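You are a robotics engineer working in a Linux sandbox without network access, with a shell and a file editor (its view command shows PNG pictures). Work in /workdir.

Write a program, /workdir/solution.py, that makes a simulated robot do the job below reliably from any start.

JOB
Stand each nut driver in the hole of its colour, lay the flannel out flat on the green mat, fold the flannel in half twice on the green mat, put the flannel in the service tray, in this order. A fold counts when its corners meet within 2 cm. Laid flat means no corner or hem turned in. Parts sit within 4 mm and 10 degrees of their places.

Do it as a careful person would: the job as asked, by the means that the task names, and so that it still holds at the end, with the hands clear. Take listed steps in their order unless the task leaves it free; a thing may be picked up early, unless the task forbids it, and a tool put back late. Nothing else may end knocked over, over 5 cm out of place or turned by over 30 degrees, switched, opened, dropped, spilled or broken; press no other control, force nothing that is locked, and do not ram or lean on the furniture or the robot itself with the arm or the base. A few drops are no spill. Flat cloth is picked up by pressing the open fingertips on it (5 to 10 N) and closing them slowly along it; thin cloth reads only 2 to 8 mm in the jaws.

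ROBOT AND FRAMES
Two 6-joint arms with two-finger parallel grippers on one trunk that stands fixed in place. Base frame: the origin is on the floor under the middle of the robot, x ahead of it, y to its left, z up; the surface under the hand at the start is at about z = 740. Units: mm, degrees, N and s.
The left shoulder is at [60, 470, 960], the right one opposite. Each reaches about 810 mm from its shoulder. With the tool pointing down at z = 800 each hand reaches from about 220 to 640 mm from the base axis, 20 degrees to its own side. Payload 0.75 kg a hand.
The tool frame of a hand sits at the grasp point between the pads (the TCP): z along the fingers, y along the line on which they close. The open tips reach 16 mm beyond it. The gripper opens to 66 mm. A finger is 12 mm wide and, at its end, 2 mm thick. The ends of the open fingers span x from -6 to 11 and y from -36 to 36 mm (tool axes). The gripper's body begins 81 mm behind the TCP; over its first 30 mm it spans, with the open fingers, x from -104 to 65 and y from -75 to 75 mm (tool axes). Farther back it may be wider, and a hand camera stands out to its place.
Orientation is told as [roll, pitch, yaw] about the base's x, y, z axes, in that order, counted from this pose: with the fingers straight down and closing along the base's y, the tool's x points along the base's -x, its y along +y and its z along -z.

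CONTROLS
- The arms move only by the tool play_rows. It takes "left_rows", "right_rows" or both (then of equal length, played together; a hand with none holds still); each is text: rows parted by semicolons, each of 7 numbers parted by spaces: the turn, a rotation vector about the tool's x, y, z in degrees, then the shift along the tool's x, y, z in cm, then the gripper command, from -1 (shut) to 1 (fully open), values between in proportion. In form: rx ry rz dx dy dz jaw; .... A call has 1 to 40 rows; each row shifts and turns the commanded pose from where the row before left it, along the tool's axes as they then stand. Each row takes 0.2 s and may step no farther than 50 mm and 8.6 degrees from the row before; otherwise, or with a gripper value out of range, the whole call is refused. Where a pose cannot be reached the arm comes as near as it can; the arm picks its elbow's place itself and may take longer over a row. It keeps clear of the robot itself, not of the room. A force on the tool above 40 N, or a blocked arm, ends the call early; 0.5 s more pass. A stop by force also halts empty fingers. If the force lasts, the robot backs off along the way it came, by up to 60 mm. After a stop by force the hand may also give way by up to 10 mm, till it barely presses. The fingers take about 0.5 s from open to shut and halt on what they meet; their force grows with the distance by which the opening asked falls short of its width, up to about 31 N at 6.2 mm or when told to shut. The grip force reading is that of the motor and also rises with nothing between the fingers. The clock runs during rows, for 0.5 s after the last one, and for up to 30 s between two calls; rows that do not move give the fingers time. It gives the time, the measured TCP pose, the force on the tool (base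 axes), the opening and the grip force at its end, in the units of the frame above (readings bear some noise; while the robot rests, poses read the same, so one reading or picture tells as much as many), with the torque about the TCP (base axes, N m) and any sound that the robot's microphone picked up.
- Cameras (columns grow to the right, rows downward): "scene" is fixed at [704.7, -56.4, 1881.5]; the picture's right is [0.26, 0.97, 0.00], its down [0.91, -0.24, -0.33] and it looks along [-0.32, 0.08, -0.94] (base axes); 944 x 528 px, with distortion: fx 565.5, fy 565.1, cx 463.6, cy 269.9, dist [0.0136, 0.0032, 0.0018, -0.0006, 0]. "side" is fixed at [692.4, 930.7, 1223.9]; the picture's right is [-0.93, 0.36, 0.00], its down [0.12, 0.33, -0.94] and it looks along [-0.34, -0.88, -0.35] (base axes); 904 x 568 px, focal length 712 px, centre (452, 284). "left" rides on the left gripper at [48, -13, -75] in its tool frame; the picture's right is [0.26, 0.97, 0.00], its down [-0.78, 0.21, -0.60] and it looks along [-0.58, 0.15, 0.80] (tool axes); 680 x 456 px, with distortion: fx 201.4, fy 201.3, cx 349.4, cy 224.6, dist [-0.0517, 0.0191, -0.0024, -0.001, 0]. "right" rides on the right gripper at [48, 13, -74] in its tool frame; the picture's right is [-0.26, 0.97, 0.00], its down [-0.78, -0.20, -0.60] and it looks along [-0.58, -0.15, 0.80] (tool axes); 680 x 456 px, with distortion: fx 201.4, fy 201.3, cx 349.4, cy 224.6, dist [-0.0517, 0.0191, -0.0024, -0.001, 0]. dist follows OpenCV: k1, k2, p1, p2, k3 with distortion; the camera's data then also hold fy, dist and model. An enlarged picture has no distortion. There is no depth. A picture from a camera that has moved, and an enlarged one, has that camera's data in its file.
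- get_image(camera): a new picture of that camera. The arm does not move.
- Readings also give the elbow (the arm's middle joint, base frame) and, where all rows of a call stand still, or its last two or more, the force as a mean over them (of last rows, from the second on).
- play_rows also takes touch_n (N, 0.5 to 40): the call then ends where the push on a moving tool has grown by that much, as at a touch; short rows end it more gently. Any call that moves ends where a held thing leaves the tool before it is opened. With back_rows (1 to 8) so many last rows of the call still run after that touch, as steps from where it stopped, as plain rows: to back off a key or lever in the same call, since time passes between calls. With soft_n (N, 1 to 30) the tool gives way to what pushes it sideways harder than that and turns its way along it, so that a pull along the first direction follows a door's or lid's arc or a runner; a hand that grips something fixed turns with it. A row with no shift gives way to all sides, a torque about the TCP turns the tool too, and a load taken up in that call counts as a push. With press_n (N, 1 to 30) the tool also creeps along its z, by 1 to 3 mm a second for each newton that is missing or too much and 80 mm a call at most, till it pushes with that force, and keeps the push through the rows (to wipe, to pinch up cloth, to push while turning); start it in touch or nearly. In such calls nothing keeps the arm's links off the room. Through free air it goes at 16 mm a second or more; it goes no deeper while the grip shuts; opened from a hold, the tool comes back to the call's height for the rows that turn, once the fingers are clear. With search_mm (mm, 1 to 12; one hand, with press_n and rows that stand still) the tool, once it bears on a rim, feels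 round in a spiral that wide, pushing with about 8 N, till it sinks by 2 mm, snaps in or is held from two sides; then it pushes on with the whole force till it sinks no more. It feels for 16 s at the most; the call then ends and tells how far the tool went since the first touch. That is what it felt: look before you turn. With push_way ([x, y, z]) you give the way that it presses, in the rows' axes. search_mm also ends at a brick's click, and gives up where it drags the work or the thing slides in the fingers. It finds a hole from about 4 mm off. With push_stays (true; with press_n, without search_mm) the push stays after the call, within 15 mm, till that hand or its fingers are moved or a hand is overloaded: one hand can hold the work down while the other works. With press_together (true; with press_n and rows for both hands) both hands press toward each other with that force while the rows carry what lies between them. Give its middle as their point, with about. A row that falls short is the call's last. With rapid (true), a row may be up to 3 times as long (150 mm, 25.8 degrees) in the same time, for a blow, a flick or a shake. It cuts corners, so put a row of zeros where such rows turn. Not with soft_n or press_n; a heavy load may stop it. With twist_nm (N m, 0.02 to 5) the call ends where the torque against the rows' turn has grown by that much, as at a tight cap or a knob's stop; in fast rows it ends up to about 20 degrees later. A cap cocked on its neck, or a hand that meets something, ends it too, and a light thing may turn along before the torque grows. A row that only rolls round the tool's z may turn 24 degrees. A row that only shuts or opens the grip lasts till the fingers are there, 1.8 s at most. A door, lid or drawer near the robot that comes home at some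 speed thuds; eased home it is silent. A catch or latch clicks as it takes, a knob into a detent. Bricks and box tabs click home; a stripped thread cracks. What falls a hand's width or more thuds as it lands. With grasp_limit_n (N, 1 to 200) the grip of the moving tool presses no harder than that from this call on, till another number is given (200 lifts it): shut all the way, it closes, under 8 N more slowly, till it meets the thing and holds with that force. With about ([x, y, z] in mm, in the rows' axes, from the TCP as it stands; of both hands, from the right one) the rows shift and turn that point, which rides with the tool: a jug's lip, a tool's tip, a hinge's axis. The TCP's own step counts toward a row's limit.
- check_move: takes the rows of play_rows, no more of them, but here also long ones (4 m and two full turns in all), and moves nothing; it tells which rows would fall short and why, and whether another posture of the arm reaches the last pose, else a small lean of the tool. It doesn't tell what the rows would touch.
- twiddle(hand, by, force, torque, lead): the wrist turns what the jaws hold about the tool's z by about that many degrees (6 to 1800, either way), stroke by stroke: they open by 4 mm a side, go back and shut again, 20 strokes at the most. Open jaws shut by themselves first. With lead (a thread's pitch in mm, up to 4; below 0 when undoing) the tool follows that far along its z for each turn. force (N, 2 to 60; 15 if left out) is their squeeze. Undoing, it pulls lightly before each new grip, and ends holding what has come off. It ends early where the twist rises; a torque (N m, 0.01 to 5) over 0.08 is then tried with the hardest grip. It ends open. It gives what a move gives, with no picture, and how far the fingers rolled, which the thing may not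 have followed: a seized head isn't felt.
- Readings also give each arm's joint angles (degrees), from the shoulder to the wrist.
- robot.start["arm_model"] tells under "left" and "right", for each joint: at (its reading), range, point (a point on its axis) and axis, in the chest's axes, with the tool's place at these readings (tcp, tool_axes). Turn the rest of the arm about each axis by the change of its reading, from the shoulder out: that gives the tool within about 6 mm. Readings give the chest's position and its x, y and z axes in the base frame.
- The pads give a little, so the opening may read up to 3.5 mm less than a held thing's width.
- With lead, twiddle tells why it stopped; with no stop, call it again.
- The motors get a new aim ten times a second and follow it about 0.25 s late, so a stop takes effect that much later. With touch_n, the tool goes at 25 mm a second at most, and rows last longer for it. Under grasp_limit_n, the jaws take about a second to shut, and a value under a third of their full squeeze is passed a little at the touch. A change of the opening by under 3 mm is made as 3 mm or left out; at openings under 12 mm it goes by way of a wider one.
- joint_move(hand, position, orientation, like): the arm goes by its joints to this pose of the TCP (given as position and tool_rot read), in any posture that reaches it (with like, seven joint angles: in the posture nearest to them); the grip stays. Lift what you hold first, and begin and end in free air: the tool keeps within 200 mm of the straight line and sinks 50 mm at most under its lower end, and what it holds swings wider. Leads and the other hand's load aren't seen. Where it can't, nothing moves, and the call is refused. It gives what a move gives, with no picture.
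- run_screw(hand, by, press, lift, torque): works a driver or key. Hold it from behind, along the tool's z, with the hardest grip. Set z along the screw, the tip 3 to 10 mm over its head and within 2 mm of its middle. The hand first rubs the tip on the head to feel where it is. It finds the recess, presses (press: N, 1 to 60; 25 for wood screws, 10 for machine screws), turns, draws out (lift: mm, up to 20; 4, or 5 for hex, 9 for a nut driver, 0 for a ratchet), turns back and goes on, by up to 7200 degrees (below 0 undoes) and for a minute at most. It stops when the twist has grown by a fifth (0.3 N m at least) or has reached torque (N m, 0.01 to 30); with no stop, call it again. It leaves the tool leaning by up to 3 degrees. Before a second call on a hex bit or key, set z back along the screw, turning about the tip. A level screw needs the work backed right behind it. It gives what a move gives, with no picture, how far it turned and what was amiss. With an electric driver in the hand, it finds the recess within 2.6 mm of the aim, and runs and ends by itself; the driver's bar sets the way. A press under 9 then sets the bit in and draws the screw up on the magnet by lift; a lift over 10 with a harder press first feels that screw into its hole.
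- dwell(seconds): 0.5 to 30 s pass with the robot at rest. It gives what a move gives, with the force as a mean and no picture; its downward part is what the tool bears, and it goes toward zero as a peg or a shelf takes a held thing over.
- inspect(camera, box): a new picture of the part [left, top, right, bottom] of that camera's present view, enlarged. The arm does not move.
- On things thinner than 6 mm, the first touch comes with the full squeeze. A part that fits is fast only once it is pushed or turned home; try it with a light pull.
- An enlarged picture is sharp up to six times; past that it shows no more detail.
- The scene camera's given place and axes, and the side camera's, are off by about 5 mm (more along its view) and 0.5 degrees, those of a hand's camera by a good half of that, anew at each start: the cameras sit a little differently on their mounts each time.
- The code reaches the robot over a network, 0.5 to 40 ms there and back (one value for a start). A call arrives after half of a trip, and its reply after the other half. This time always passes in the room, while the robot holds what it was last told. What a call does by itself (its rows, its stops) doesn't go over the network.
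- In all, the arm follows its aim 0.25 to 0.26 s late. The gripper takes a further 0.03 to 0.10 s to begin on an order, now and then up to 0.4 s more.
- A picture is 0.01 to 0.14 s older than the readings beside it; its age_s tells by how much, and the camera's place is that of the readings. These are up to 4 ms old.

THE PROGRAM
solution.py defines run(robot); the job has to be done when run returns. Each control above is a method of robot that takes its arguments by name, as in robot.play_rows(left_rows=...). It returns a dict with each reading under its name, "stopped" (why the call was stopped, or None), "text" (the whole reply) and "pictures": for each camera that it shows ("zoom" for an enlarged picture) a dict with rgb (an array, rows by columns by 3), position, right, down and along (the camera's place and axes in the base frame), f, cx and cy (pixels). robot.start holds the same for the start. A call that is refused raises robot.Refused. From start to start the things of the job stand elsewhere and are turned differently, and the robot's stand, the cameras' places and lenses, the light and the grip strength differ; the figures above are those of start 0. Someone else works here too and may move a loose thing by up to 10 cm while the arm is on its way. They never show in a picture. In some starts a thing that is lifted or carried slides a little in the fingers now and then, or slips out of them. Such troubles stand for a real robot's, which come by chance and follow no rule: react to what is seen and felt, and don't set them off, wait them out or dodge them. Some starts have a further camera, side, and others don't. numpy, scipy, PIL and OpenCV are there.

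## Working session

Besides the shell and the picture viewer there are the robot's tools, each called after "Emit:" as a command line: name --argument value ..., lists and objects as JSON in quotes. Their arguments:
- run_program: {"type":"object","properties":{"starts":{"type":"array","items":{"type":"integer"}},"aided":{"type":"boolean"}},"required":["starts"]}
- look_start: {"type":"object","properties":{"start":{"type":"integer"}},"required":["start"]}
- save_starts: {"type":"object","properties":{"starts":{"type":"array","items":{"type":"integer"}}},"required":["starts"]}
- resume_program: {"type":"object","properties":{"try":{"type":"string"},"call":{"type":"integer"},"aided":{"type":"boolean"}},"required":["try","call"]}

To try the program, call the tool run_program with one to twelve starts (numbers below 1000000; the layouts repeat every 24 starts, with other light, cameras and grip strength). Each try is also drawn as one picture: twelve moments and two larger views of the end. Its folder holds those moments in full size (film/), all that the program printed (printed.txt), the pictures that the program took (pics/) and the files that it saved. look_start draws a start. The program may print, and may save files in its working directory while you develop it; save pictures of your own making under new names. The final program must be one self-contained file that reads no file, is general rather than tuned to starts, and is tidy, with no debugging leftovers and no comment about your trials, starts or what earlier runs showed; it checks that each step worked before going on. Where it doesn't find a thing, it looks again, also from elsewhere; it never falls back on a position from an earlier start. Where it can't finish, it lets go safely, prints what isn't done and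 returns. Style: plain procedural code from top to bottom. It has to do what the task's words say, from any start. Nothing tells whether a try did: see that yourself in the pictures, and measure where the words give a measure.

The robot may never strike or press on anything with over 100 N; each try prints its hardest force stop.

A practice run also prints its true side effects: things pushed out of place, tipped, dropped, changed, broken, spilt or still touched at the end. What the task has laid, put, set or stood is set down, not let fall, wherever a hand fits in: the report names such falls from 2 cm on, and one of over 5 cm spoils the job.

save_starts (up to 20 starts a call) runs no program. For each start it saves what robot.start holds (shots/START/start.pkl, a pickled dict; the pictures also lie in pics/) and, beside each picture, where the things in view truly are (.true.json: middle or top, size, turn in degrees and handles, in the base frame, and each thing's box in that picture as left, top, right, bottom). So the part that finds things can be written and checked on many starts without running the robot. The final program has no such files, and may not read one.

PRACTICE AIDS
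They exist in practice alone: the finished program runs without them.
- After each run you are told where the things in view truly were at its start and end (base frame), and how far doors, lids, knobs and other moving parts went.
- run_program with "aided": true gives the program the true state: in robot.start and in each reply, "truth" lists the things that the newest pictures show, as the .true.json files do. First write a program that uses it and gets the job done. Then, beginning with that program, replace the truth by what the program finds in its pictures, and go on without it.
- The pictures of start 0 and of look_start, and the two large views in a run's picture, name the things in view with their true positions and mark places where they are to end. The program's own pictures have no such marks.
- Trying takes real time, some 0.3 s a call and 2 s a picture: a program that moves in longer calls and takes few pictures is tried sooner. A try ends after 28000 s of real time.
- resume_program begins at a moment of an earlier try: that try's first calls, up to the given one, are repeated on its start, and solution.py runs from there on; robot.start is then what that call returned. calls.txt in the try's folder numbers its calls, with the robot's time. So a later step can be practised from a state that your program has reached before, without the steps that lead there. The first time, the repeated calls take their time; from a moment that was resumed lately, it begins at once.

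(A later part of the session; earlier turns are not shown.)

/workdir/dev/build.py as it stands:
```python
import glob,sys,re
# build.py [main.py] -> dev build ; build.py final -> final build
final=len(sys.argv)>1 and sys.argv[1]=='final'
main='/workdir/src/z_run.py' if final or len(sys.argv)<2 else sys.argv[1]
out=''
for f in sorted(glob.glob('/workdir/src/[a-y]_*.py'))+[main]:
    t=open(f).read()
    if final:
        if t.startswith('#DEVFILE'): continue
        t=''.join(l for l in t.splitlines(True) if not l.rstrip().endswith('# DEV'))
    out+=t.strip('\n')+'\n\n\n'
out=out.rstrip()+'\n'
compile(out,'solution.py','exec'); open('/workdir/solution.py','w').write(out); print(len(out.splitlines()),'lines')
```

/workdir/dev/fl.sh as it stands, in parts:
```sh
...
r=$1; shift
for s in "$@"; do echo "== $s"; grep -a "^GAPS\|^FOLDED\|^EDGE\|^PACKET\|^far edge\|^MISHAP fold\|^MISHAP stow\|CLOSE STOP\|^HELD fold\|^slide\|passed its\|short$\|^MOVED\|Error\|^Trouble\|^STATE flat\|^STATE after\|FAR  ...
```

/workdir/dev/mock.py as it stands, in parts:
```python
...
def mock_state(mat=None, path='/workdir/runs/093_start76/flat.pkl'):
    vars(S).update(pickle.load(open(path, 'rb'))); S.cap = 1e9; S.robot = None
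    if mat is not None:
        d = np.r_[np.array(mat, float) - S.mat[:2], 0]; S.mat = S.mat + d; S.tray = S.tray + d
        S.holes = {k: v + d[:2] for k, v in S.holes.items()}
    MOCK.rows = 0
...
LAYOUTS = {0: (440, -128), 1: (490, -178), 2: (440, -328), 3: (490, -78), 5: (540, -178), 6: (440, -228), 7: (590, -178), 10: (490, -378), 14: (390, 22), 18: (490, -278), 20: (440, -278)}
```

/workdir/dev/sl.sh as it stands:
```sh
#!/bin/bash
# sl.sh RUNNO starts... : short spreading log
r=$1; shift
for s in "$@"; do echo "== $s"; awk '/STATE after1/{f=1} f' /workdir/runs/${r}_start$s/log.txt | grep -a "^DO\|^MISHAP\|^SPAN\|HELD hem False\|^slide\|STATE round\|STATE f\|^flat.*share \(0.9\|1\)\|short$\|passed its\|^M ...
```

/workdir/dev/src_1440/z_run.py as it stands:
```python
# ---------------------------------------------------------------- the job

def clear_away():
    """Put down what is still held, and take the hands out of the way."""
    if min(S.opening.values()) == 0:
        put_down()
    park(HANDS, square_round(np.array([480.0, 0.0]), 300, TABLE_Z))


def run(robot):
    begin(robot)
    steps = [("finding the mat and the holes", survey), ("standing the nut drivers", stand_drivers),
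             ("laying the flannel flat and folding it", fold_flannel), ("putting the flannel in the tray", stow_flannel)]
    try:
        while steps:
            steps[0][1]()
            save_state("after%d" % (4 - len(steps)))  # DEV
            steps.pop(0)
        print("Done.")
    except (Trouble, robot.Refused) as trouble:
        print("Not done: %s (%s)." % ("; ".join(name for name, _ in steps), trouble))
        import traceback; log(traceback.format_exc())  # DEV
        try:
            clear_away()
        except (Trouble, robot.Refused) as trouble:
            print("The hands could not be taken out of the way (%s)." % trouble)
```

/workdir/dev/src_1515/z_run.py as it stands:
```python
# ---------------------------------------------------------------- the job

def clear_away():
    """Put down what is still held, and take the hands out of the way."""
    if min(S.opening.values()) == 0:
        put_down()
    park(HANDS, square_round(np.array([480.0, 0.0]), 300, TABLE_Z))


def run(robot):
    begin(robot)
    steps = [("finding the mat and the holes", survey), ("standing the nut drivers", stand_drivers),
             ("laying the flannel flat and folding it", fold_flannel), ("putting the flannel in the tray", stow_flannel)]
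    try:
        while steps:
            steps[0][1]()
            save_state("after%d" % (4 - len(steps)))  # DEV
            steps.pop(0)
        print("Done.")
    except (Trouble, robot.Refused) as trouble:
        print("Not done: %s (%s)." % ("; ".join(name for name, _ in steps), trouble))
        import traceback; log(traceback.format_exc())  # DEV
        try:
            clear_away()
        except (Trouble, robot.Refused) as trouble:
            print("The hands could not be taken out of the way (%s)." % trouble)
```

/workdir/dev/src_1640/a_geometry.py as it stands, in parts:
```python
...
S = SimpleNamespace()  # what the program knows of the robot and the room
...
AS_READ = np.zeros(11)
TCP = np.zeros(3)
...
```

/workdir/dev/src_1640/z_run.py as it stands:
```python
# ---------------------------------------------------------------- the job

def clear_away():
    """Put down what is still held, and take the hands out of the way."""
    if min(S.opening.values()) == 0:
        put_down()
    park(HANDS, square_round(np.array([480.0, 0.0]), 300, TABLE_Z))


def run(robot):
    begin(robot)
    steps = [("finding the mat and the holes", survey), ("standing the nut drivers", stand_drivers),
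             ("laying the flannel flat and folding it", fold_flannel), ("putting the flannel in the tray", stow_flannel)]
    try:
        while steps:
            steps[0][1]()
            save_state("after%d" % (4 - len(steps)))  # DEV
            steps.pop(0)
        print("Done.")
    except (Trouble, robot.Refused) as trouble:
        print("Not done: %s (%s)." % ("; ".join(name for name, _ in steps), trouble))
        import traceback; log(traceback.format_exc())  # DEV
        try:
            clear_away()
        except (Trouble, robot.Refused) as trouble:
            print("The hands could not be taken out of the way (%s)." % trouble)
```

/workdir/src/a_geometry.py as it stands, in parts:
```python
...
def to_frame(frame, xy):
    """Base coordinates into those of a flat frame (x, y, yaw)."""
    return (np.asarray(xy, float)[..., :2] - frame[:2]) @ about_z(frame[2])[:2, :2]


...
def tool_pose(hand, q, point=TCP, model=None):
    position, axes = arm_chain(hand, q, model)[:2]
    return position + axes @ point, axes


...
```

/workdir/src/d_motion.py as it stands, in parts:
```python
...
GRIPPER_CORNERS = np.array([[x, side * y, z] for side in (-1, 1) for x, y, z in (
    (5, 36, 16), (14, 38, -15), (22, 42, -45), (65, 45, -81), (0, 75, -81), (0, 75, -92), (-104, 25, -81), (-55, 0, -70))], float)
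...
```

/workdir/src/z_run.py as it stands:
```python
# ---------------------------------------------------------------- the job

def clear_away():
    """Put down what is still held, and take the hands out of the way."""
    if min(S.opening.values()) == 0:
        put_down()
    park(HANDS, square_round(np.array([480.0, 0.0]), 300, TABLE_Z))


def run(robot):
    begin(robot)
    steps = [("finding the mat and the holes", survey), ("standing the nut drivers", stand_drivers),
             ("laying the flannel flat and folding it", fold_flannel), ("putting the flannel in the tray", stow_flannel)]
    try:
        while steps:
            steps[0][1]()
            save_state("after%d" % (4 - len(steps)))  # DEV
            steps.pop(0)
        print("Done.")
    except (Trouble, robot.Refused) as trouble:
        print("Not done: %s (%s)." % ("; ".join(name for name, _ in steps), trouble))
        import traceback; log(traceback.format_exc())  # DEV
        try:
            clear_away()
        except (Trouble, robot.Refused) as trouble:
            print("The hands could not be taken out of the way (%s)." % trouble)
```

```bash
cd /workdir && python3 - <<'E'
exec(open('/workdir/dev/mock.py').read())
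mock_state(LAYOUTS[14])
for q in ([11,18.9,135.8,-62.8,54,66.9],[24.7,16.5,131.3,-42.7,54.5,60.9],[0.8,29.6,137.6,-84.5,60.2,82.2]):
    p,a=tool_pose('left',np.array(q)); pts=p+GRIPPER_CORNERS@a.T; p2,a2=tool_pose('left',np.array(q),TCP,AS_READ)
    print(p,to_frame(S.tray,p),a[:,0],a[:,2]); k=np.argsort(pts[:,0])[:3]; print(pts[k],(p2+GRIPPER_CORNERS@a2.T)[k],GRIPPER_CORNERS[k]); k=np.argsort(-pts[:,0])[:2]; print(pts[k],to_frame(S.tray,pts[k]))
print(S.tray,S.mat)
E
```

```text
[342.9 377.9 812.9] [-142.4  -54.8] [-1. -0. -0.] [ 0.  -0.7 -0.7]
[[273.7 402.6 899. ]
 [276.1 466.4 835.7]
 [318.1 379.7 873.3]] [[274.2 408.6 896.7]
 [282.8 470.8 832.2]
 [319.2 383.5 874.4]] [[ 65. -45. -81.]
 [ 65.  45. -81.]
 [ 22. -42. -45.]]
[[444.4 453.5 857.4]
 [443.1 418.  892.6]] [[-41.1  21.1]
 [-42.3 -14.4]]
[341.6 478.4 813.1] [-144.    45.7] [-1. -0. -0.] [ 0.  -0.6 -0.8]
[[273.  486.4 902.8]
 [274.5 560.8 852.2]
 [317.3 468.9 873. ]] [[272.2 492.9 900.8]
 [279.8 565.9 848.7]
 [317.1 472.7 873.8]] [[ 65. -45. -81.]
 [ 65.  45. -81.]
 [ 22. -42. -45.]]
[[443.  545.3 870.1]
 [442.2 504.  898.2]] [[-42.8 112.9]
 [-43.5  71.6]]
[327.6 299.  795.6] [-157.4 -133.8] [-1.  0. -0.] [ 0.  -0.9 -0.5]
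[[260.4 344.4 874.5]
 [262.5 391.6 797.8]
 [303.9 315.3 854.3]] [[262.2 349.4 870.9]
 [271.  394.8 793.7]
 [306.7 319.2 854.8]] [[ 65. -45. -81.]
 [ 65.  45. -81.]
 [ 22. -42. -45.]]
[[431.  381.1 819.7]
 [429.8 354.9 862.2]] [[-54.3 -51.4]
 [-55.4 -77.6]]
[485.5 432.3  -0.2] [390.   22.   -0.2]
```

```bash
cd /workdir && python3 dev/build.py
```

```text
2727 lines
```

Emit:
run_program --starts '[120,121,122,123,125,127,128,130,134,138,140,141]' --aided true

```text
start 120: the program ran to its end; ended at 787 s after 489 calls; force stops 0; side effects: none; picture: runs/106_start120/film.png
truly, at the start (base frame, mm): service tray middle [413.0, 282.0, 769.0], turned -90.0 degrees; red nut driver middle [394.0, 213.0, 756.0], turned -90.0 degrees; orange nut driver middle [393.0, 397.0, 756.0], turned -90.0 degrees; yellow nut driver middle [393.0, 167.0, 756.0], turned -90.0 degrees; green nut driver middle [393.0, 305.0, 756.0], turned -90.0 degrees; blue nut driver middle [394.0, 351.0, 756.0], turned -90.0 degrees; black nut driver middle [393.0, 259.0, 756.0], turned -90.0 degrees; flannel middle [411.0, -125.0, 763.0], its own corners [[483.0, -145.0, 743.0], [396.0, -236.0, 744.0], [305.0, -164.0, 741.0], [476.0, -35.0, 741.0]], 19% lying open; green mat top [440.0, -128.0, 740.0], turned -90.0 degrees; service tray top [392.0, 282.0, 746.0], turned -90.0 degrees
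truly, at the end (base frame, mm): service tray middle [413.0, 282.0, 769.0], turned -90.0 degrees; red nut driver middle [533.0, 412.0, 813.0], turned 96.0 degrees; orange nut driver middle [532.0, 361.0, 813.0], turned 91.0 degrees; yellow nut driver middle [533.0, 307.0, 813.0], turned 90.0 degrees; green nut driver middle [533.0, 255.0, 813.0], turned 112.0 degrees; blue nut driver middle [533.0, 204.0, 813.0], turned 93.0 degrees; black nut driver middle [533.0, 152.0, 813.0], turned 91.0 degrees; flannel middle [389.0, 283.0, 749.0], its own corners [[309.0, 191.0, 748.0], [311.0, 187.0, 749.0], [308.0, 193.0, 755.0], [311.0, 188.0, 747.0]], 26% lying open; green mat top [440.0, -128.0, 740.0], turned -90.0 degrees; service tray top [392.0, 282.0, 746.0], turned -90.0 degrees; folded blue work t-shirt middle [464.0, 621.0, 769.0], turned -89.0 degrees; folded blue work t-shirt middle [481.0, 626.0, 749.0], turned -91.0 degrees
Done.

start 121: the program ran to its end; ended at 1036 s after 608 calls; force stops 0; side effects: none; picture: runs/106_start121/film.png
truly, at the start (base frame, mm): service tray middle [463.0, 232.0, 769.0], turned -90.0 degrees; red nut driver middle [444.0, 163.0, 756.0], turned -90.0 degrees; orange nut driver middle [443.0, 347.0, 756.0], turned -90.0 degrees; yellow nut driver middle [443.0, 117.0, 756.0], turned -90.0 degrees; green nut driver middle [443.0, 255.0, 756.0], turned -90.0 degrees; blue nut driver middle [444.0, 301.0, 756.0], turned -90.0 degrees; black nut driver middle [443.0, 209.0, 756.0], turned -90.0 degrees; flannel middle [410.0, -200.0, 761.0], its own corners [[486.0, -192.0, 750.0], [431.0, -313.0, 745.0], [331.0, -288.0, 741.0], [440.0, -108.0, 741.0]], 19% lying open; green mat top [490.0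, -178.0, 740.0], turned -90.0 degrees; service tray top [442.0, 232.0, 746.0], turned -90.0 degrees
truly, at the end (base frame, mm): service tray middle [463.0, 232.0, 769.0], turned -90.0 degrees; red nut driver middle [585.0, 362.0, 813.0], turned 91.0 degrees; orange nut driver middle [582.0, 308.0, 813.0], turned 90.0 degrees; yellow nut driver middle [584.0, 256.0, 813.0], turned 92.0 degrees; green nut driver middle [583.0, 205.0, 813.0], turned 91.0 degrees; blue nut driver middle [583.0, 153.0, 813.0], turned 90.0 degrees; black nut driver middle [583.0, 102.0, 813.0], turned 90.0 degrees; flannel middle [439.0, 231.0, 750.0], its own corners [[357.0, 133.0, 750.0], [361.0, 140.0, 751.0], [358.0, 147.0, 754.0], [360.0, 132.0, 747.0]], 26% lying open; green mat top [490.0, -178.0, 740.0], turned -90.0 degrees; service tray top [442.0, 232.0, 746.0], turned -90.0 degrees; folded blue work t-shirt middle [514.0, 571.0, 769.0], turned -89.0 degrees; folded blue work t-shirt middle [531.0, 576.0, 749.0], turned -91.0 degrees
Done.

start 122: the program ran to its end; ended at 1304 s after 795 calls; force stops 0; side effects: none; picture: runs/106_start122/film.png
truly, at the start (base frame, mm): service tray middle [413.0, 82.0, 769.0], turned -90.0 degrees; red nut driver middle [394.0, 13.0, 756.0], turned -90.0 degrees; orange nut driver middle [393.0, 197.0, 756.0], turned -90.0 degrees; yellow nut driver middle [393.0, -33.0, 756.0], turned -90.0 degrees; green nut driver middle [393.0, 105.0, 756.0], turned -90.0 degrees; blue nut driver middle [394.0, 151.0, 756.0], turned -90.0 degrees; black nut driver middle [393.0, 59.0, 756.0], turned -90.0 degrees; flannel middle [466.0, -285.0, 764.0], its own corners [[543.0, -294.0, 741.0], [452.0, -400.0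, 742.0], [355.0, -336.0, 741.0], [515.0, -232.0, 742.0]], 19% lying open; green mat top [440.0, -328.0, 740.0], turned -90.0 degrees; service tray top [392.0, 82.0, 746.0], turned -90.0 degrees; folded blue work t-shirt middle [464.0, 421.0, 769.0], turned -89.0 degrees; folded blue work t-shirt middle [481.0, 426.0, 749.0], turned -91.0 degrees
truly, at the end (base frame, mm): service tray middle [413.0, 82.0, 769.0], turned -90.0 degrees; red nut driver middle [534.0, 210.0, 813.0], turned 90.0 degrees; orange nut driver middle [533.0, 159.0, 813.0], turned 92.0 degrees; yellow nut driver middle [534.0, 109.0, 813.0], turned 91.0 degrees; green nut driver middle [533.0, 57.0, 813.0], turned 90.0 degrees; blue nut driver middle [533.0, 3.0, 813.0], turned 86.0 degrees; black nut driver middle [534.0, -48.0, 813.0], turned 69.0 degrees; flannel middle [352.0, -414.0, 741.0], its own corners [[426.0, -217.0, 745.0], [426.0, -596.0, 714.0], [427.0, -604.0, 717.0], [428.0, -226.0, 762.0]], 50% lying open; green mat top [440.0, -328.0, 740.0], turned -90.0 degrees; service tray top [392.0, 82.0, 746.0], turned -90.0 degrees; folded blue work t-shirt middle [464.0, 421.0, 769.0], turned -89.0 degrees; folded blue work t-shirt middle [481.0, 426.0, 749.0], turned -91.0 degrees
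Not done: laying the flannel flat and folding it; putting the flannel in the tray (time).

start 123: the program ran to its end; ended at 981 s after 597 calls; force stops 0; side effects: none; picture: runs/106_start123/film.png
truly, at the start (base frame, mm): service tray middle [463.0, 332.0, 769.0], turned -90.0 degrees; red nut driver middle [444.0, 263.0, 756.0], turned -90.0 degrees; orange nut driver middle [443.0, 447.0, 756.0], turned -90.0 degrees; yellow nut driver middle [443.0, 217.0, 756.0], turned -90.0 degrees; green nut driver middle [443.0, 355.0, 756.0], turned -90.0 degrees; blue nut driver middle [444.0, 401.0, 756.0], turned -90.0 degrees; black nut driver middle [443.0, 309.0, 756.0], turned -90.0 degrees; flannel middle [478.0, -79.0, 763.0], its own corners [[552.0, -91.0, 741.0], [474.0, -187.0, 743.0], [370.0, -134.0, 741.0], [547.0, 18.0, 741.0]], 20% lying open; green mat top [490.0, -78.0, 740.0], turned -90.0 degrees; service tray top [442.0, 332.0, 746.0], turned -90.0 degrees
truly, at the end (base frame, mm): service tray middle [463.0, 332.0, 769.0], turned -90.0 degrees; red nut driver middle [583.0, 461.0, 813.0], turned 78.0 degrees; orange nut driver middle [582.0, 411.0, 813.0], turned 96.0 degrees; yellow nut driver middle [585.0, 357.0, 813.0], turned 91.0 degrees; green nut driver middle [582.0, 306.0, 813.0], turned 91.0 degrees; blue nut driver middle [583.0, 254.0, 813.0], turned 89.0 degrees; black nut driver middle [583.0, 202.0, 813.0], turned 90.0 degrees; flannel middle [433.0, 334.0, 749.0], its own corners [[354.0, 239.0, 748.0], [351.0, 245.0, 754.0], [353.0, 236.0, 754.0], [355.0, 240.0, 750.0]], 26% lying open; green mat top [490.0, -78.0, 740.0], turned -90.0 degrees; service tray top [442.0, 332.0, 746.0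], turned -90.0 degrees; folded blue work t-shirt middle [514.0, 671.0, 769.0], turned -89.0 degrees; folded blue work t-shirt middle [531.0, 676.0, 749.0], turned -91.0 degrees
Done.

start 125: the program ran to its end; ended at 920 s after 578 calls; force stops 0; side effects: none; picture: runs/106_start125/film.png
truly, at the start (base frame, mm): service tray middle [513.0, 232.0, 769.0], turned -90.0 degrees; red nut driver middle [493.0, 163.0, 756.0], turned -90.0 degrees; orange nut driver middle [493.0, 347.0, 756.0], turned -90.0 degrees; yellow nut driver middle [493.0, 117.0, 756.0], turned -90.0 degrees; green nut driver middle [493.0, 255.0, 756.0], turned -90.0 degrees; blue nut driver middle [494.0, 301.0, 756.0], turned -90.0 degrees; black nut driver middle [493.0, 209.0, 756.0], turned -90.0 degrees; flannel middle [542.0, -197.0, 764.0], its own corners [[618.0, -201.0, 741.0], [539.0, -300.0, 741.0], [455.0, -277.0, 743.0], [613.0, -91.0, 741.0]], 19% lying open; green mat top [540.0, -178.0, 740.0], turned -90.0 degrees; service tray top [492.0, 232.0, 746.0], turned -90.0 degrees
truly, at the end (base frame, mm): service tray middle [513.0, 232.0, 769.0], turned -90.0 degrees; red nut driver middle [631.0, 362.0, 813.0], turned 90.0 degrees; orange nut driver middle [635.0, 310.0, 813.0], turned 89.0 degrees; yellow nut driver middle [633.0, 257.0, 813.0], turned 89.0 degrees; green nut driver middle [633.0, 206.0, 813.0], turned 97.0 degrees; blue nut driver middle [633.0, 154.0, 813.0], turned 92.0 degrees; black nut driver middle [632.0, 102.0, 813.0], turned 89.0 degrees; flannel middle [483.0, 231.0, 749.0], its own corners [[405.0, 135.0, 747.0], [406.0, 141.0, 757.0], [404.0, 136.0, 753.0], [401.0, 136.0, 752.0]], 26% lying open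; green mat top [540.0, -178.0, 740.0], turned -90.0 degrees; service tray top [492.0, 232.0, 746.0], turned -90.0 degrees; folded blue work t-shirt middle [563.0, 571.0, 769.0], turned -89.0 degrees; folded blue work t-shirt middle [580.0, 576.0, 749.0], turned -91.0 degrees
Done.

start 127: the program ran to its end; ended at 1375 s after 832 calls; force stops 0; side effects: none; picture: runs/106_start127/film.png
truly, at the start (base frame, mm): service tray middle [563.0, 232.0, 769.0], turned -90.0 degrees; red nut driver middle [544.0, 163.0, 756.0], turned -90.0 degrees; orange nut driver middle [543.0, 347.0, 756.0], turned -90.0 degrees; yellow nut driver middle [543.0, 117.0, 756.0], turned -90.0 degrees; green nut driver middle [543.0, 255.0, 756.0], turned -90.0 degrees; blue nut driver middle [544.0, 301.0, 756.0], turned -90.0 degrees; black nut driver middle [543.0, 209.0, 756.0], turned -90.0 degrees; flannel middle [482.0, -147.0, 761.0], its own corners [[569.0, -154.0, 754.0], [513.0, -261.0, 742.0], [412.0, -246.0, 741.0], [516.0, -48.0, 741.0]], 21% lying open; green mat top [590.0, -178.0, 740.0], turned -90.0 degrees; service tray top [542.0, 232.0, 746.0], turned -90.0 degrees
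truly, at the end (base frame, mm): service tray middle [563.0, 232.0, 769.0], turned -90.0 degrees; red nut driver middle [683.0, 361.0, 813.0], turned 151.0 degrees; orange nut driver middle [683.0, 309.0, 813.0], turned 78.0 degrees; yellow nut driver middle [684.0, 256.0, 813.0], turned 90.0 degrees; green nut driver middle [683.0, 206.0, 813.0], turned 92.0 degrees; blue nut driver middle [683.0, 153.0, 813.0], turned 92.0 degrees; black nut driver middle [683.0, 101.0, 813.0], turned 79.0 degrees; flannel middle [499.0, -364.0, 741.0], its own corners [[574.0, -274.0, 752.0], [577.0, -269.0, 741.0], [575.0, -266.0, 742.0], [576.0, -275.0, 745.0]], 25% lying open; green mat top [590.0, -178.0, 740.0], turned -90.0 degrees; service tray top [542.0, 232.0, 746.0], turned -90.0 degrees; folded blue work t-shirt middle [614.0, 571.0, 769.0], turned -89.0 degrees
Not done: putting the flannel in the tray (time).

start 128: the program ran to its end; ended at 1238 s after 749 calls; force stops 0; side effects: none; picture: runs/106_start128/film.png
truly, at the start (base frame, mm): service tray middle [463.0, 232.0, 769.0], turned -90.0 degrees; red nut driver middle [444.0, 163.0, 756.0], turned -90.0 degrees; orange nut driver middle [443.0, 347.0, 756.0], turned -90.0 degrees; yellow nut driver middle [443.0, 117.0, 756.0], turned -90.0 degrees; green nut driver middle [443.0, 255.0, 756.0], turned -90.0 degrees; blue nut driver middle [444.0, 301.0, 756.0], turned -90.0 degrees; black nut driver middle [443.0, 209.0, 756.0], turned -90.0 degrees; flannel middle [479.0, -121.0, 759.0], its own corners [[552.0, -134.0, 743.0], [471.0, -233.0, 744.0], [365.0, -175.0, 741.0], [553.0, -3.0, 741.0]], 21% lying open; green mat top [490.0, -178.0, 740.0], turned -90.0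 degrees; service tray top [442.0, 232.0, 746.0], turned -90.0 degrees
truly, at the end (base frame, mm): service tray middle [463.0, 232.0, 769.0], turned -90.0 degrees; red nut driver middle [583.0, 361.0, 813.0], turned 91.0 degrees; orange nut driver middle [583.0, 308.0, 813.0], turned 91.0 degrees; yellow nut driver middle [584.0, 257.0, 813.0], turned 90.0 degrees; green nut driver middle [582.0, 207.0, 813.0], turned 91.0 degrees; blue nut driver middle [582.0, 155.0, 813.0], turned 90.0 degrees; black nut driver middle [583.0, 102.0, 813.0], turned 91.0 degrees; flannel middle [438.0, 229.0, 749.0], its own corners [[357.0, 135.0, 750.0], [357.0, 136.0, 753.0], [357.0, 142.0, 760.0], [357.0, 135.0, 747.0]], 26% lying open; green mat top [490.0, -178.0, 740.0], turned -90.0 degrees; service tray top [442.0, 232.0, 746.0], turned -90.0 degrees; folded blue work t-shirt middle [514.0, 571.0, 769.0], turned -89.0 degrees; folded blue work t-shirt middle [531.0, 576.0, 749.0], turned -91.0 degrees
Done.

start 130: the program ran to its end; ended at 838 s after 489 calls; force stops 0; side effects: none; picture: runs/106_start130/film.png
truly, at the start (base frame, mm): service tray middle [463.0, 32.0, 769.0], turned -90.0 degrees; red nut driver middle [444.0, -37.0, 756.0], turned -90.0 degrees; orange nut driver middle [443.0, 147.0, 756.0], turned -90.0 degrees; yellow nut driver middle [443.0, -83.0, 756.0], turned -90.0 degrees; green nut driver middle [443.0, 55.0, 756.0], turned -90.0 degrees; blue nut driver middle [444.0, 101.0, 756.0], turned -90.0 degrees; black nut driver middle [443.0, 9.0, 756.0], turned -90.0 degrees; flannel middle [393.0, -332.0, 762.0], its own corners [[470.0, -333.0, 747.0], [412.0, -445.0, 743.0], [319.0, -423.0, 741.0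], [443.0, -247.0, 754.0]], 19% lying open; green mat top [490.0, -378.0, 740.0], turned -90.0 degrees; service tray top [442.0, 32.0, 746.0], turned -90.0 degrees
truly, at the end (base frame, mm): service tray middle [463.0, 32.0, 769.0], turned -90.0 degrees; red nut driver middle [585.0, 161.0, 813.0], turned 91.0 degrees; orange nut driver middle [584.0, 110.0, 813.0], turned 91.0 degrees; yellow nut driver middle [585.0, 59.0, 813.0], turned 120.0 degrees; green nut driver middle [585.0, 4.0, 813.0], turned 65.0 degrees; blue nut driver middle [583.0, -45.0, 813.0], turned 60.0 degrees; black nut driver middle [585.0, -98.0, 813.0], turned 100.0 degrees; flannel middle [418.0, -569.0, 741.0], its own corners [[495.0, -478.0, 741.0], [499.0, -477.0, 752.0], [498.0, -467.0, 741.0], [499.0, -480.0, 742.0]], 25% lying open; green mat top [490.0, -378.0, 740.0], turned -90.0 degrees; service tray top [442.0, 32.0, 746.0], turned -90.0 degrees; folded blue work t-shirt middle [513.0, 371.0, 769.0], turned -89.0 degrees; folded blue work t-shirt middle [531.0, 376.0, 749.0], turned -91.0 degrees
Not done: putting the flannel in the tray (the folded flannel is out of reach).

start 134: the program ran to its end; ended at 1326 s after 768 calls; force stops 0; side effects: none; picture: runs/106_start134/film.png
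truly, at the start (base frame, mm): service tray middle [363.0, 432.0, 769.0], turned -90.0 degrees; red nut driver middle [344.0, 363.0, 756.0], turned -90.0 degrees; orange nut driver middle [343.0, 547.0, 756.0], turned -90.0 degrees; yellow nut driver middle [343.0, 317.0, 756.0], turned -90.0 degrees; green nut driver middle [343.0, 455.0, 756.0], turned -90.0 degrees; blue nut driver middle [344.0, 501.0, 756.0], turned -90.0 degrees; black nut driver middle [343.0, 409.0, 756.0], turned -90.0 degrees; flannel middle [311.0, 74.0, 761.0], its own corners [[391.0, 57.0, 741.0], [316.0, -38.0, 742.0], [217.0, -1.0, 741.0], [365.0, 175.0, 741.0]], 20% lying open; green mat top [390.0, 22.0, 740.0], turned -90.0 degrees; service tray top [342.0, 432.0, 746.0], turned -90.0 degrees
truly, at the end (base frame, mm): service tray middle [363.0, 433.0, 769.0], turned -90.0 degrees; red nut driver middle [484.0, 565.0, 813.0], turned 97.0 degrees; orange nut driver middle [485.0, 510.0, 813.0], turned 109.0 degrees; yellow nut driver middle [486.0, 457.0, 813.0], turned 80.0 degrees; green nut driver middle [484.0, 408.0, 813.0], turned 101.0 degrees; blue nut driver middle [484.0, 354.0, 813.0], turned 90.0 degrees; black nut driver middle [484.0, 303.0, 813.0], turned 91.0 degrees; flannel middle [330.0, 215.0, 749.0], its own corners [[257.0, 143.0, 742.0], [260.0, 138.0, 745.0], [257.0, 141.0, 747.0], [269.0, 142.0, 741.0]], 16% lying open; green mat top [390.0, 22.0, 740.0], turned -90.0 degrees; service tray top [342.0, 433.0, 746.0], turned -90.0 degrees; folded blue work t-shirt middle [414.0, 771.0, 769.0], turned -89.0 degrees; folded blue work t-shirt middle [431.0, 776.0, 749.0], turned -91.0 degrees
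Not done: putting the flannel in the tray (time).

start 138: the program ran to its end; ended at 1256 s after 785 calls; force stops 0; side effects: none; picture: runs/106_start138/film.png
truly, at the start (base frame, mm): service tray middle [463.0, 132.0, 769.0], turned -90.0 degrees; red nut driver middle [444.0, 63.0, 756.0], turned -90.0 degrees; orange nut driver middle [443.0, 247.0, 756.0], turned -90.0 degrees; yellow nut driver middle [443.0, 17.0, 756.0], turned -90.0 degrees; green nut driver middle [443.0, 155.0, 756.0], turned -90.0 degrees; blue nut driver middle [444.0, 201.0, 756.0], turned -90.0 degrees; black nut driver middle [443.0, 109.0, 756.0], turned -90.0 degrees; flannel middle [480.0, -239.0, 760.0], its own corners [[552.0, -243.0, 749.0], [490.0, -348.0, 742.0], [416.0, -321.0, 741.0], [529.0, -154.0, 741.0]], 18% lying open; green mat top [490.0, -278.0, 740.0], turned -90.0 degrees; service tray top [442.0, 132.0, 746.0], turned -90.0 degrees
truly, at the end (base frame, mm): service tray middle [463.0, 132.0, 769.0], turned -90.0 degrees; red nut driver middle [583.0, 261.0, 813.0], turned 90.0 degrees; orange nut driver middle [585.0, 208.0, 813.0], turned 90.0 degrees; yellow nut driver middle [583.0, 157.0, 813.0], turned 90.0 degrees; green nut driver middle [584.0, 107.0, 813.0], turned 90.0 degrees; blue nut driver middle [583.0, 55.0, 813.0], turned 91.0 degrees; black nut driver middle [583.0, 2.0, 813.0], turned 70.0 degrees; flannel middle [392.0, -259.0, 742.0], its own corners [[455.0, -460.0, 741.0], [479.0, -70.0, 756.0], [485.0, -66.0, 741.0], [457.0, -456.0, 741.0]], 51% lying open; green mat top [490.0, -278.0, 740.0], turned -90.0 degrees; service tray top [442.0, 132.0, 746.0], turned -90.0 degrees; folded blue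 work t-shirt middle [514.0, 471.0, 769.0], turned -89.0 degrees; folded blue work t-shirt middle [531.0, 476.0, 749.0], turned -91.0 degrees
Not done: laying the flannel flat and folding it; putting the flannel in the tray (time).

start 140: the program ran to its end; ended at 1387 s after 879 calls; force stops 0; side effects: none; picture: runs/106_start140/film.png
truly, at the start (base frame, mm): service tray middle [413.0, 132.0, 769.0], turned -90.0 degrees; red nut driver middle [394.0, 63.0, 756.0], turned -90.0 degrees; orange nut driver middle [393.0, 247.0, 756.0], turned -90.0 degrees; yellow nut driver middle [393.0, 17.0, 756.0], turned -90.0 degrees; green nut driver middle [393.0, 155.0, 756.0], turned -90.0 degrees; blue nut driver middle [394.0, 201.0, 756.0], turned -90.0 degrees; black nut driver middle [393.0, 109.0, 756.0], turned -90.0 degrees; flannel middle [436.0, -191.0, 760.0], its own corners [[512.0, -189.0, 749.0], [458.0, -301.0, 748.0], [345.0, -271.0, 741.0], [474.0, -127.0, 742.0]], 18% lying open; green mat top [440.0, -278.0, 740.0], turned -90.0 degrees; service tray top [392.0, 132.0, 746.0], turned -90.0 degrees
truly, at the end (base frame, mm): service tray middle [413.0, 132.0, 769.0], turned -90.0 degrees; red nut driver middle [533.0, 261.0, 813.0], turned 90.0 degrees; orange nut driver middle [533.0, 210.0, 813.0], turned 89.0 degrees; yellow nut driver middle [533.0, 158.0, 813.0], turned 90.0 degrees; green nut driver middle [533.0, 107.0, 813.0], turned 90.0 degrees; blue nut driver middle [532.0, 53.0, 813.0], turned 91.0 degrees; black nut driver middle [534.0, 1.0, 813.0], turned 86.0 degrees; flannel middle [446.0, -311.0, 745.0], its own corners [[553.0, -468.0, 741.0], [575.0, -119.0, 741.0], [283.0, -126.0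, 743.0], [315.0, -516.0, 750.0]], 78% lying open; green mat top [440.0, -278.0, 740.0], turned -90.0 degrees; service tray top [392.0, 132.0, 746.0], turned -90.0 degrees; folded blue work t-shirt middle [464.0, 471.0, 769.0], turned -89.0 degrees; folded blue work t-shirt middle [481.0, 476.0, 749.0], turned -91.0 degrees
Not done: laying the flannel flat and folding it; putting the flannel in the tray (time).

start 141: the program ran to its end; ended at 878 s after 521 calls; force stops 0; side effects: none; picture: runs/106_start141/film.png
truly, at the start (base frame, mm): service tray middle [413.0, 182.0, 769.0], turned -90.0 degrees; red nut driver middle [393.0, 113.0, 756.0], turned -90.0 degrees; orange nut driver middle [393.0, 297.0, 756.0], turned -90.0 degrees; yellow nut driver middle [393.0, 67.0, 756.0], turned -90.0 degrees; green nut driver middle [393.0, 205.0, 756.0], turned -90.0 degrees; blue nut driver middle [394.0, 251.0, 756.0], turned -90.0 degrees; black nut driver middle [393.0, 159.0, 756.0], turned -90.0 degrees; flannel middle [446.0, -203.0, 763.0], its own corners [[523.0, -193.0, 748.0], [476.0, -307.0, 742.0], [398.0, -306.0, 741.0], [486.0, -78.0, 741.0]], 19% lying open; green mat top [440.0, -228.0, 740.0], turned -90.0 degrees; service tray top [392.0, 182.0, 746.0], turned -90.0 degrees
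truly, at the end (base frame, mm): service tray middle [413.0, 182.0, 769.0], turned -90.0 degrees; red nut driver middle [534.0, 311.0, 813.0], turned 91.0 degrees; orange nut driver middle [533.0, 260.0, 813.0], turned 89.0 degrees; yellow nut driver middle [534.0, 208.0, 813.0], turned 91.0 degrees; green nut driver middle [533.0, 156.0, 813.0], turned 90.0 degrees; blue nut driver middle [533.0, 104.0, 813.0], turned 91.0 degrees; black nut driver middle [533.0, 53.0, 813.0], turned 90.0 degrees; flannel middle [386.0, 179.0, 749.0], its own corners [[305.0, 83.0, 747.0], [305.0, 93.0, 759.0], [308.0, 82.0, 750.0], [308.0, 82.0, 748.0]], 26% lying open; green mat top [440.0, -228.0, 740.0], turned -90.0 degrees; service tray top [392.0, 182.0, 746.0], turned -90.0 degrees; folded blue work t-shirt middle [463.0, 521.0, 769.0], turned -89.0 degrees; folded blue work t-shirt middle [480.0, 526.0, 749.0], turned -91.0 degrees
Done.
```

```bash
cd /workdir; cp -r src dev/src_1750; for s in 120 121 122 123 125 127 128 130 134 138 140 141; do echo "== $s"; grep -a "^GAPS1 patted\|^GAPS2 \(released\|patted\|look\)\|^FOLDED\|^LACK\|^LOWER HALF\|^MISHAP fold\|^MISHAP stow\|^PACKET\|^STATE flat\|^STRAY [1-9][0-9]" runs/106_start$s/log.txt | sed 's/array//g; s/np.float64//g; s/\([0-9]\)\.[0-9]*/\1/g; s/  */ /g; s/, /,/g; s/GAPS2 //; s/MISHAP fold the corners.*/REJECT/; s/ share.*//; s/STATE flat t/\nflat@/' | cut -c1-90 | tr '\n' ';' | sed 's/;flat/\nflat/g'; echo; done
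```

```text
== 120

flat@ 478;GAPS1 patted [2,-2,1] [-1,3,4] 3d 5;FOLDED? [390 164 393 167] [166 167] [392 167];LACK 39;LACK 0;released [-3,-2,1] [4,-1,2] [-7,-4,15] 3d 17 xy 11;patted [-2,-2,1] [4,-1,2] [-4,-4,7] 3d 10 xy 9;LOWER HALF 196;FOLDED? [168 198 163 194] [196 199] [197 169];PACKET [197 169] fold at [-89 -84] way -88 inside -338;look [-2,-2,1] [4,-1,2] [-4,-4,7] 3d 10 xy 9;PACKET [181 169] fold at [-57 361] way 94 inside 108;look [-1,-2,1] [3,-2,3] [2,-3,4] 3d 5 xy 4;PACKET [195 168] fold at [-49 511] way 90 inside 258;look [-3,-2,1] [1,0,2] [-5,-3,8] 3d 10 xy 7;FOLDED? [166 191 169 191] [195 194] [195 168];
== 121

flat@ 734;GAPS1 patted [1,5,7] [-2,2,11] 3d 11;FOLDED? [391 168 398 165] [165 168] [395 167];LACK 21;LACK 0;released [4,-1,2] [0,4,5] [-4,1,15] 3d 16 xy 8;patted [4,-1,2] [0,3,3] [-2,1,8] 3d 9 xy 6;LOWER HALF 200;FOLDED? [168 196 171 195] [199 196] [198 169];PACKET [198 169] fold at [-92 -96] way -93 inside -350;look [4,-1,2] [0,3,3] [-2,1,8] 3d 9 xy 6;PACKET [183 171] fold at [-63 353] way 99 inside 100;look [4,-1,2] [-4,3,3] [-2,0,5] 3d 8 xy 8;PACKET [198 169] fold at [-50 509] way 90 inside 256;look [-1,-3,3] [-8,1,4] [-15,-2,7] 3d 17 xy 15;FOLDED? [163 196 166 197 ] [198 198] [198 169];
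== 122

flat@ 738;GAPS1 patted [-5,-7,4] [-5,-1,1] 3d 9;FOLDED? [393 169 394 162] [169 169] [396 167];LACK 14;LACK -5;released [192,56,27] [241,50,9] [247,46,7] 3d 251 xy 251;STRAY 608;released [150,83,27] [199,77,9] [205,74,7] 3d 218 xy 218;STRAY 618;released [151,83,27] [200,77,9] [206,74,7] 3d 219 xy 219;STRAY 634;patted [217,81,12] [214,71,6] [220,67,6] 3d 231 xy 231;LOWER HALF 226;FOLDED? [187 271 164 200] [195 264] [239 166];STRAY 546;REJECT;
flat@ 1150;GAPS1 patted [2,-9,17] [1,-4,4] 3d 19;FOLDED? [395 169 400 146] [163 170] [401 166];
== 123

flat@ 669;GAPS1 patted [-1,-1,9] [1,-2,6] 3d 9;FOLDED? [390 168 395 166] [166 167] [393 166];LACK 31;LACK -1;released [-3,1,8] [9,2,9] [0,-1,2] 3d 13 xy 12;patted [-2,-2,6] [8,1,6] [-1,-2,1] 3d 11 xy 10;LOWER HALF 188;FOLDED? [166 198 159 196] [196 201 ] [198 167];PACKET [198 167] fold at [-89 -74] way -85 inside -328;look [-2,-2,6] [8,0,6] [-1,-2,1] 3d 11 xy 10;PACKET [171 167 ] fold at [-64 346 ] way 98 inside 93;look [5,-2,6] [13,1,5] [-1,-1,1] 3d 15 xy 15;PACKET [196 167] fold at [-55 516] way 90 inside 263;look [-6,-3,6] [3,-1,6] [-1,1,2] 3d 9 xy 9;FOLDED? [166 191 168 190] [191 194 ] [196 167];
== 125

flat@ 627;GAPS1 patted [-3,-14,26] [7,7,7] 3d 30;FOLDED? [398 173 394 163] [166 171] [399 167];LACK 25;LACK 0;released [-8,1,20] [-3,0,19] [-6,-1,17] 3d 22 xy 8;patted [-5,5,6] [0,-2,3] [1,-5,1] 3d 13 xy 12;LOWER HALF 197;FOLDED? [166 195 166 196] [197 199] [197 168];PACKET [197 169 ] fold at [-100 -95] way -91 inside -349;look [-5,5,6] [0,-2,3] [1,-5,1] 3d 13 xy 12;PACKET [179 169 ] fold at [-58 353] way 95 inside 100;look [0,6,5] [1,-2,3] [0,-5,1] 3d 12 xy 11;PACKET [193 166] fold at [-53 509] way 90 inside 256;look [-6,1,10] [-1,-1,6] [-1,-4,5] 3d 12 xy 7;FOLDED? [163 191 165 192] [193 191 ] [193 166];
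== 127

flat@ 528;GAPS1 patted [1,6,2] [-1,2,6] 3d 6;FOLDED? [392 168 396 168] [165 169] [396 165];LACK 40;LACK -6;released [-160,-113,0] [-40,-35,7] [-33,-36,9] 3d 196 xy 196;STRAY 863;released [-161,-114,0] [-40,-35,7] [-33,-36,9] 3d 197 xy 197;STRAY 798;released [-171,-108,0] [-39,-27,6] [-32,-28,7] 3d 202 xy 202;STRAY 818;patted [-172,-108,0] [-40,-27,5] [-33,-28,6] 3d 203 xy 203;LOWER HALF 227;FOLDED? [173 124 284 170] [175 120] [185 155 ];STRAY 829;REJECT;
flat@ 1147;GAPS1 patted [-4,3,8] [2,12,8] 3d 14;FOLDED? [397 161 397 166] [168 168] [396 167];LACK 28;LACK 1;released [3,2,1] [-9,3,5] [-5,4,15] 3d 16 xy 12;patted [2,2,1] [-7,1,4] [-4,3,11] 3d 12 xy 9;LOWER HALF 198;FOLDED? [166 195 162 194] [195 196] [196 168];PACKET [196 168] fold at [-92 -95] way -88 inside -349;look [2,2,1] [-7,1,4] [-4,3,11] 3d 12 xy 9;
== 128

flat@ 513;GAPS1 patted [-30,2,7] [-18,24,18] 3d 36;FOLDED? [394 168 389 163] [164 167] [394 166];LACK 39;LACK -2;released [1,32,7] [-15,32,6] [-181,-54,7] 3d 202 xy 202;STRAY 559;released [1,31,8] [-15,32,6] [-164,-54,9] 3d 186 xy 186;STRAY 420;released [1,26,11] [-15,29,8] [-173,-56,7] 3d 192 xy 192;STRAY 291;patted [7,55,8] [-4,50,3] [-164,-48,9] 3d 199 xy 199;LOWER HALF 229;FOLDED? [174 233 164 172] [153 242] [214 162];STRAY 281;REJECT;
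flat@ 938;GAPS1 patted [-3,5,10] [2,5,4] 3d 12;FOLDED? [390 169 399 164] [164 168] [394 167];LACK 24;LACK -1;released [4,1,2] [0,1,6] [-5,2,16] 3d 17 xy 9;patted [5,0,2] [1,0,6] [-1,0,12] 3d 12 xy 6;LOWER HALF 199;FOLDED? [167 195 167 197] [199 196] [197 167];PACKET [197 167] fold at [-87 -95] way -91 inside -349;look [5,0,2] [1,0,6] [-1,0,12] 3d 12 xy 6;PACKET [181 170] fold at [-64 360] way 102 inside 107;look [4,0,2] [2,0,5] [4,1,11] 3d 12 xy 4;PACKET [196 168] fold at [-48 509 ] way 89 inside 255;look [0,0,3] [-1,0,6] [-7,0,13] 3d 15 xy 7;FOLDED? [166 192 171 192] [194 196 ] [196 168];
== 130

flat@ 596;GAPS1 patted [0,-2,12] [0,-4,7] 3d 12;FOLDED? [392 167 397 165] [166 168] [396 167];LACK 26;LACK -1;released [0,-3,17] [12,-3,0] [-2,-4,1] 3d 21 xy 14;patted [2,-4,11] [12,-3,0] [-1,-3,1] 3d 15 xy 13;LOWER HALF 196;FOLDED? [168 198 163 195] [198 203] [199 169];PACKET [199 169] fold at [-82 -75] way -92 inside -328;look [2,-4,11] [12,-3,0] [-1,-3,1] 3d 15 xy 13;
== 134

flat@ 553;GAPS1 patted [-2,-4,8] [-21,-16,2] 3d 26;FOLDED? [376 159 378 167 ] [161 131] [389 149];REJECT;
flat@ 1009;GAPS1 patted [13,-2,6] [1,3,1] 3d 14;FOLDED? [399 166 394 163 ] [168 169] [395 168 ];LACK 34;LACK -6;released [-2,-13,1] [4,-10,6] [-1,-12,10] 3d 16 xy 13;patted [-1,-13,1] [5,-11,4] [1,-12,6] 3d 13 xy 13;LOWER HALF 193;FOLDED? [166 200 158 198] [202 201] [200 169];PACKET [200 169] fold at [-58 -78] way -85 inside -332;look [-2,-13,1] [4,-11,4] [0,-12,6] 3d 13 xy 13;MISHAP stow out of reach;
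== 138

flat@ 1182;
== 140

flat@ 523;GAPS1 patted [-1,-2,11] [1,-1,6] 3d 11;FOLDED? [395 167 395 165] [167 167] [398 167];LACK 22;LACK 1;released [-3,-4,8] [9,-2,9] [-2,-2,1] 3d 14 xy 12;patted [-2,-5,6] [11,-2,5] [-2,-2,1] 3d 14 xy 13;LOWER HALF 187;FOLDED? [168 197 165 194] [198 202] [199 169];REJECT;
flat@ 1035;GAPS1 patted [-3,4,5] [2,4,10] 3d 11;FOLDED? [393 165 397 166] [168 168] [395 168];LACK 25;LACK -0;released [0,2,7] [11,1,6] [2,1,1] 3d 13 xy 11;patted [0,0,6] [11,0,4] [2,1,1] 3d 12 xy 11;LOWER HALF 189;FOLDED? [168 200 165 192] [199 204] [200 168];REJECT;
== 141

flat@ 562;GAPS1 patted [-6,4,6] [3,-1,7] 3d 9;FOLDED? [388 168 393 161] [168 168] [391 167];LACK 22;LACK -0;released [-16,11,31] [4,4,3] [2,4,1] 3d 37 xy 21;patted [-8,2,12] [4,3,3] [3,4,1] 3d 16 xy 12;LOWER HALF 197;FOLDED? [167 197 164 194] [196 201] [197 169];PACKET [197 169] fold at [-83 -88] way -90 inside -342;look [-8,2,12] [4,3,3] [3,4,1] 3d 16 xy 12;PACKET [182 168] fold at [-54 352 ] way 93 inside 99;look [-2,2,12] [7,4,2] [4,5,1] 3d 14 xy 9;PACKET [195 165] fold at [-49 507] way 89 inside 255;look [-10,0,12] [1,3,3] [1,3,1] 3d 16 xy 11;FOLDED? [162 194 163 190] [191 196] [195 165];
```

```bash
cd /workdir && bash dev/sl.sh 106 120 121 122 123 125 127 128 130 134 138 140 141 | sed 's/\[ *\([0-9-]*\) \([0-9-]*\) \([0-9-]*\) \([0-9-]*\) *\] d/(\1,\2,\3,\4)d/g; s/LAY OUT far [0-9-]* near [0-9-]* short 0;//g; s/STATE //g' | cut -c1-1100
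```

```text
== 120
#33@287;open_up;SPAN 381;#61@403;lay_out;SPAN 344;#63@460;slide[88 0];(8,0,-1,8)d3 [10 10 10 10] 0.992;flat t 478.0;slide[13 0];fold1 t 621.9;slide[ 0 -91];fold2 t 709.7;slide[ 1 -199];slide in [-149 -73 ] 0;
== 121
#29@285;open_up;SPAN 390;#39@395;lay_away;slide[-205 -17];slide[41 -0];SPAN 379;#45@498;open_up;SPAN 378;#63@585;open_up;short@626;SPAN 303;#70@651;lay_out;SPAN 365;#72@716;slide[62 -0];(5,2,0,-0)d2 [ 8 9 10 9] 1.010;flat t 734.2;slide[14 -0];fold1 t 873.4;slide[ -0 -88 ];fold2 t 960.7;slide[ -0 -187];slide in [-153 -80] 0;
== 122
#31@289;open_up;#61@391;open_up;SPAN 342;#78@474;open_up;SPAN 360;#95@576;lay_away;slide[-138 -38];SPAN 361;#99@652;lay_out;SPAN 377;#101@722;slide[77 0];(10,3,-3,-2)d3 [ 7 10 9 6] 1.006;flat t 738.4;slide[14 0 ];fold1 t 884.7;slide[ 0 -94];fold2 t 988.9;MISHAP fold the corners of a fold do not meet;#130@994;open_up;SPAN 331;#142@1070;lay_out;SPAN 363;#144@1133;slide[96 -5];(10,6,-6,-0)d6 [ 7 9 10 8] 1.007;flat t 1150.5;slide[14 0 ];fold1 t 1289.7;slide[ 0 -109];
== 123
#71@403;open_up;SPAN 355;#81@499;open_up;SPAN 314;#99@588;lay_out;SPAN 361;#101@649;slide[51 -0];(2,4,5,0)d7 [ 9 10 10 10 ] 0.997;flat t 669.3;slide[13 -0];fold1 t 822.2;slide[ -0 -79];fold2 t 904.4;slide[ -1 -209 ];slide in [-154 -88 ] 0;
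== 125
#40@290;open_up;short@342;SPAN 301;#48@366;open_up;SPAN 314;#65@454;open_up;SPAN 349;#84@552;lay_out;SPAN 325;#86@610;slide[74 -6];(11,-1,-1,0)d4 [ 9 10 10 7] 1.004;flat t 627.4;fold1 t 764.4;slide[ -0 -124 ];fold2 t 843.9;slide[ -0 -188];slide in [-149 -80] 0;
== 127
#30@288;open_up;SPAN 330;#37@360;lay_away;SPAN 273;#39@413;lay_out;SPAN 341;#41@473;slide[70 0];(8,-2,2,2)d5 [ 9 10 10 6 ] 1.001;(8,-2,2,2)d5 [10 10 10 6] 1.001;(5,-3,1,2)d6 [10 10 10 6] 1.006;flat t 528.4;slide[13 0 ];fold1 t 668.1;slide[ 0 -88];fold2 t 780.2;MISHAP fold the corners of a fold do not meet;#72@785;open_up;SPAN 367;#82@865;open_up;SPAN 380;#111@996;lay_away;slide[-170 -39];SPAN 347;#115@1065;lay_out;SPAN 359;#117@1128;slide[70 0];(6,0,-1,3)d4 [10 9 9 10 ] 1.001;flat t 1147.2;slide[14 0];fold1 t 1285.7;slide[ 0 -90 ];fold2 t 1354.7;slide[ 0 -188];
== 128
#37@293;open_up;short@321;SPAN 343;#47@371;open_up;SPAN 302;#57@439;lay_out;SPAN 359;#59@497;slide[49 0];(4,-1,5,-1)d4 [ 8 10 9 10 ] 1.007;flat t 513.6;fold1 t 657.2;slide[ 0 -89];fold2 t 782.9;MISHAP fold the corners of a fold do not meet;#86@788;open_up;SPAN 353;#96@869;lay_out;SPAN 363;#98@920;slide[50 0];(7,-1,1,-1)d5 [ 9 10 10 9] 1.001;flat t 938.5;slide[21 0];fold1 t 1078.1;slide[ 0 -83];fold2 t 1161.3;slide[ 0 -188];slide in [-153 -73] 0;
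== 130
#31@309;open_up;SPAN 344;#45@416;open_up;SPAN 327;#55@500;lay_out;slide[-29 -27];SPAN 363;LAY OUT far 32 near -281 short 31;#59@578;slide[150 0];(6,2,-3,3)d4 [ 6 10 10 8] 1.004;flat t 596.9;slide[68 0];fold1 t 741.7;slide[ 0 -107];fold2 t 817.5;slide[ 0 -208];
== 134
#37@317;open_up;SPAN 354;#50@401;open_up;SPAN 364;#58@474;lay_out;SPAN 363;#60@534;slide[62 -0 ];(7,6,-1,5)d3 [ 8 10 10 8] 0.996;flat t 553.4;slide[13 15];fold1 t 699.6;MISHAP fold the corners of a fold do not meet;#73@704;open_up;SPAN 316;#81@790;open_up;SPAN 328;#88@860;open_up;SPAN 277;#98@931;lay_out;SPAN 348;#100@991;slide[57 -0 ];(5,5,0,2)d4 [ 7 10 10 8] 0.990;flat t 1009.9;slide[-0 46];slide[-1 -1 ];slide[0 1];fold1 t 1171.2;slide[ 0 -93];fold2 t 1252.6;slide[ -0 -205];short@1309;MISHAP stow out of reach;
== 138
#43@327;open_up;#73@435;open_up;SPAN 368;#85@519;open_up;SPAN 351;#98@604;open_up;short@633;SPAN 355;#111@695;open_up;SPAN 315;#123@804;lay_away;SPAN 272;#125@854;open_up;SPAN 365;#143@945;lay_out;slide[-142 -27];slide[14 2];SPAN 356;#149@1040;slide[110 -1];lay_away;SPAN 350;#153@1115;lay_out;SPAN 358;#155@1163;slide[74 -0];(4,5,2,1)d4 [10 10 7 10 ] 1.005;flat t 1182.4;
== 140
#40@309;open_up;short@360;SPAN 327;#52@386;lay_away;SPAN 282;#54@439;lay_out;SPAN 348;#56@507;slide[49 -0];(5,0,-1,-3)d3 [ 6 10 10 8] 1.007;flat t 523.5;slide[12 -0 ];fold1 t 661.4;slide[ -0 -112];fold2 t 742.0;MISHAP fold the corners of a fold do not meet;#81@747;open_up;SPAN 311;#97@864;open_up;SPAN 314;#122@967;lay_out;SPAN 357;#124@1019;slide[64 -0];(7,-1,-3,-0)d4 [ 8 10 10 8] 1.005;flat t 1035.8;fold1 t 1168.3;slide[ -0 -94 ];fold2 t 1249.1;MISHAP fold the corners of a fold do not meet;#147@1254;open_up;SPAN 356;#155@1323;open_up;SPAN 332;
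== 141
#40@304;open_up;SPAN 319;#48@384;lay_away;SPAN 282;#50@432;lay_away;SPAN 342;#52@491;lay_out;SPAN 360;#54@543;slide[52 0 ];(3,4,2,2)d5 [ 7 10 10 8] 1.005;flat t 562.8;slide[16 0 ];fold1 t 720.0;slide[ 0 -90];fold2 t 798.5;slide[ 0 -195];slide in [-146 -81] 0;
```

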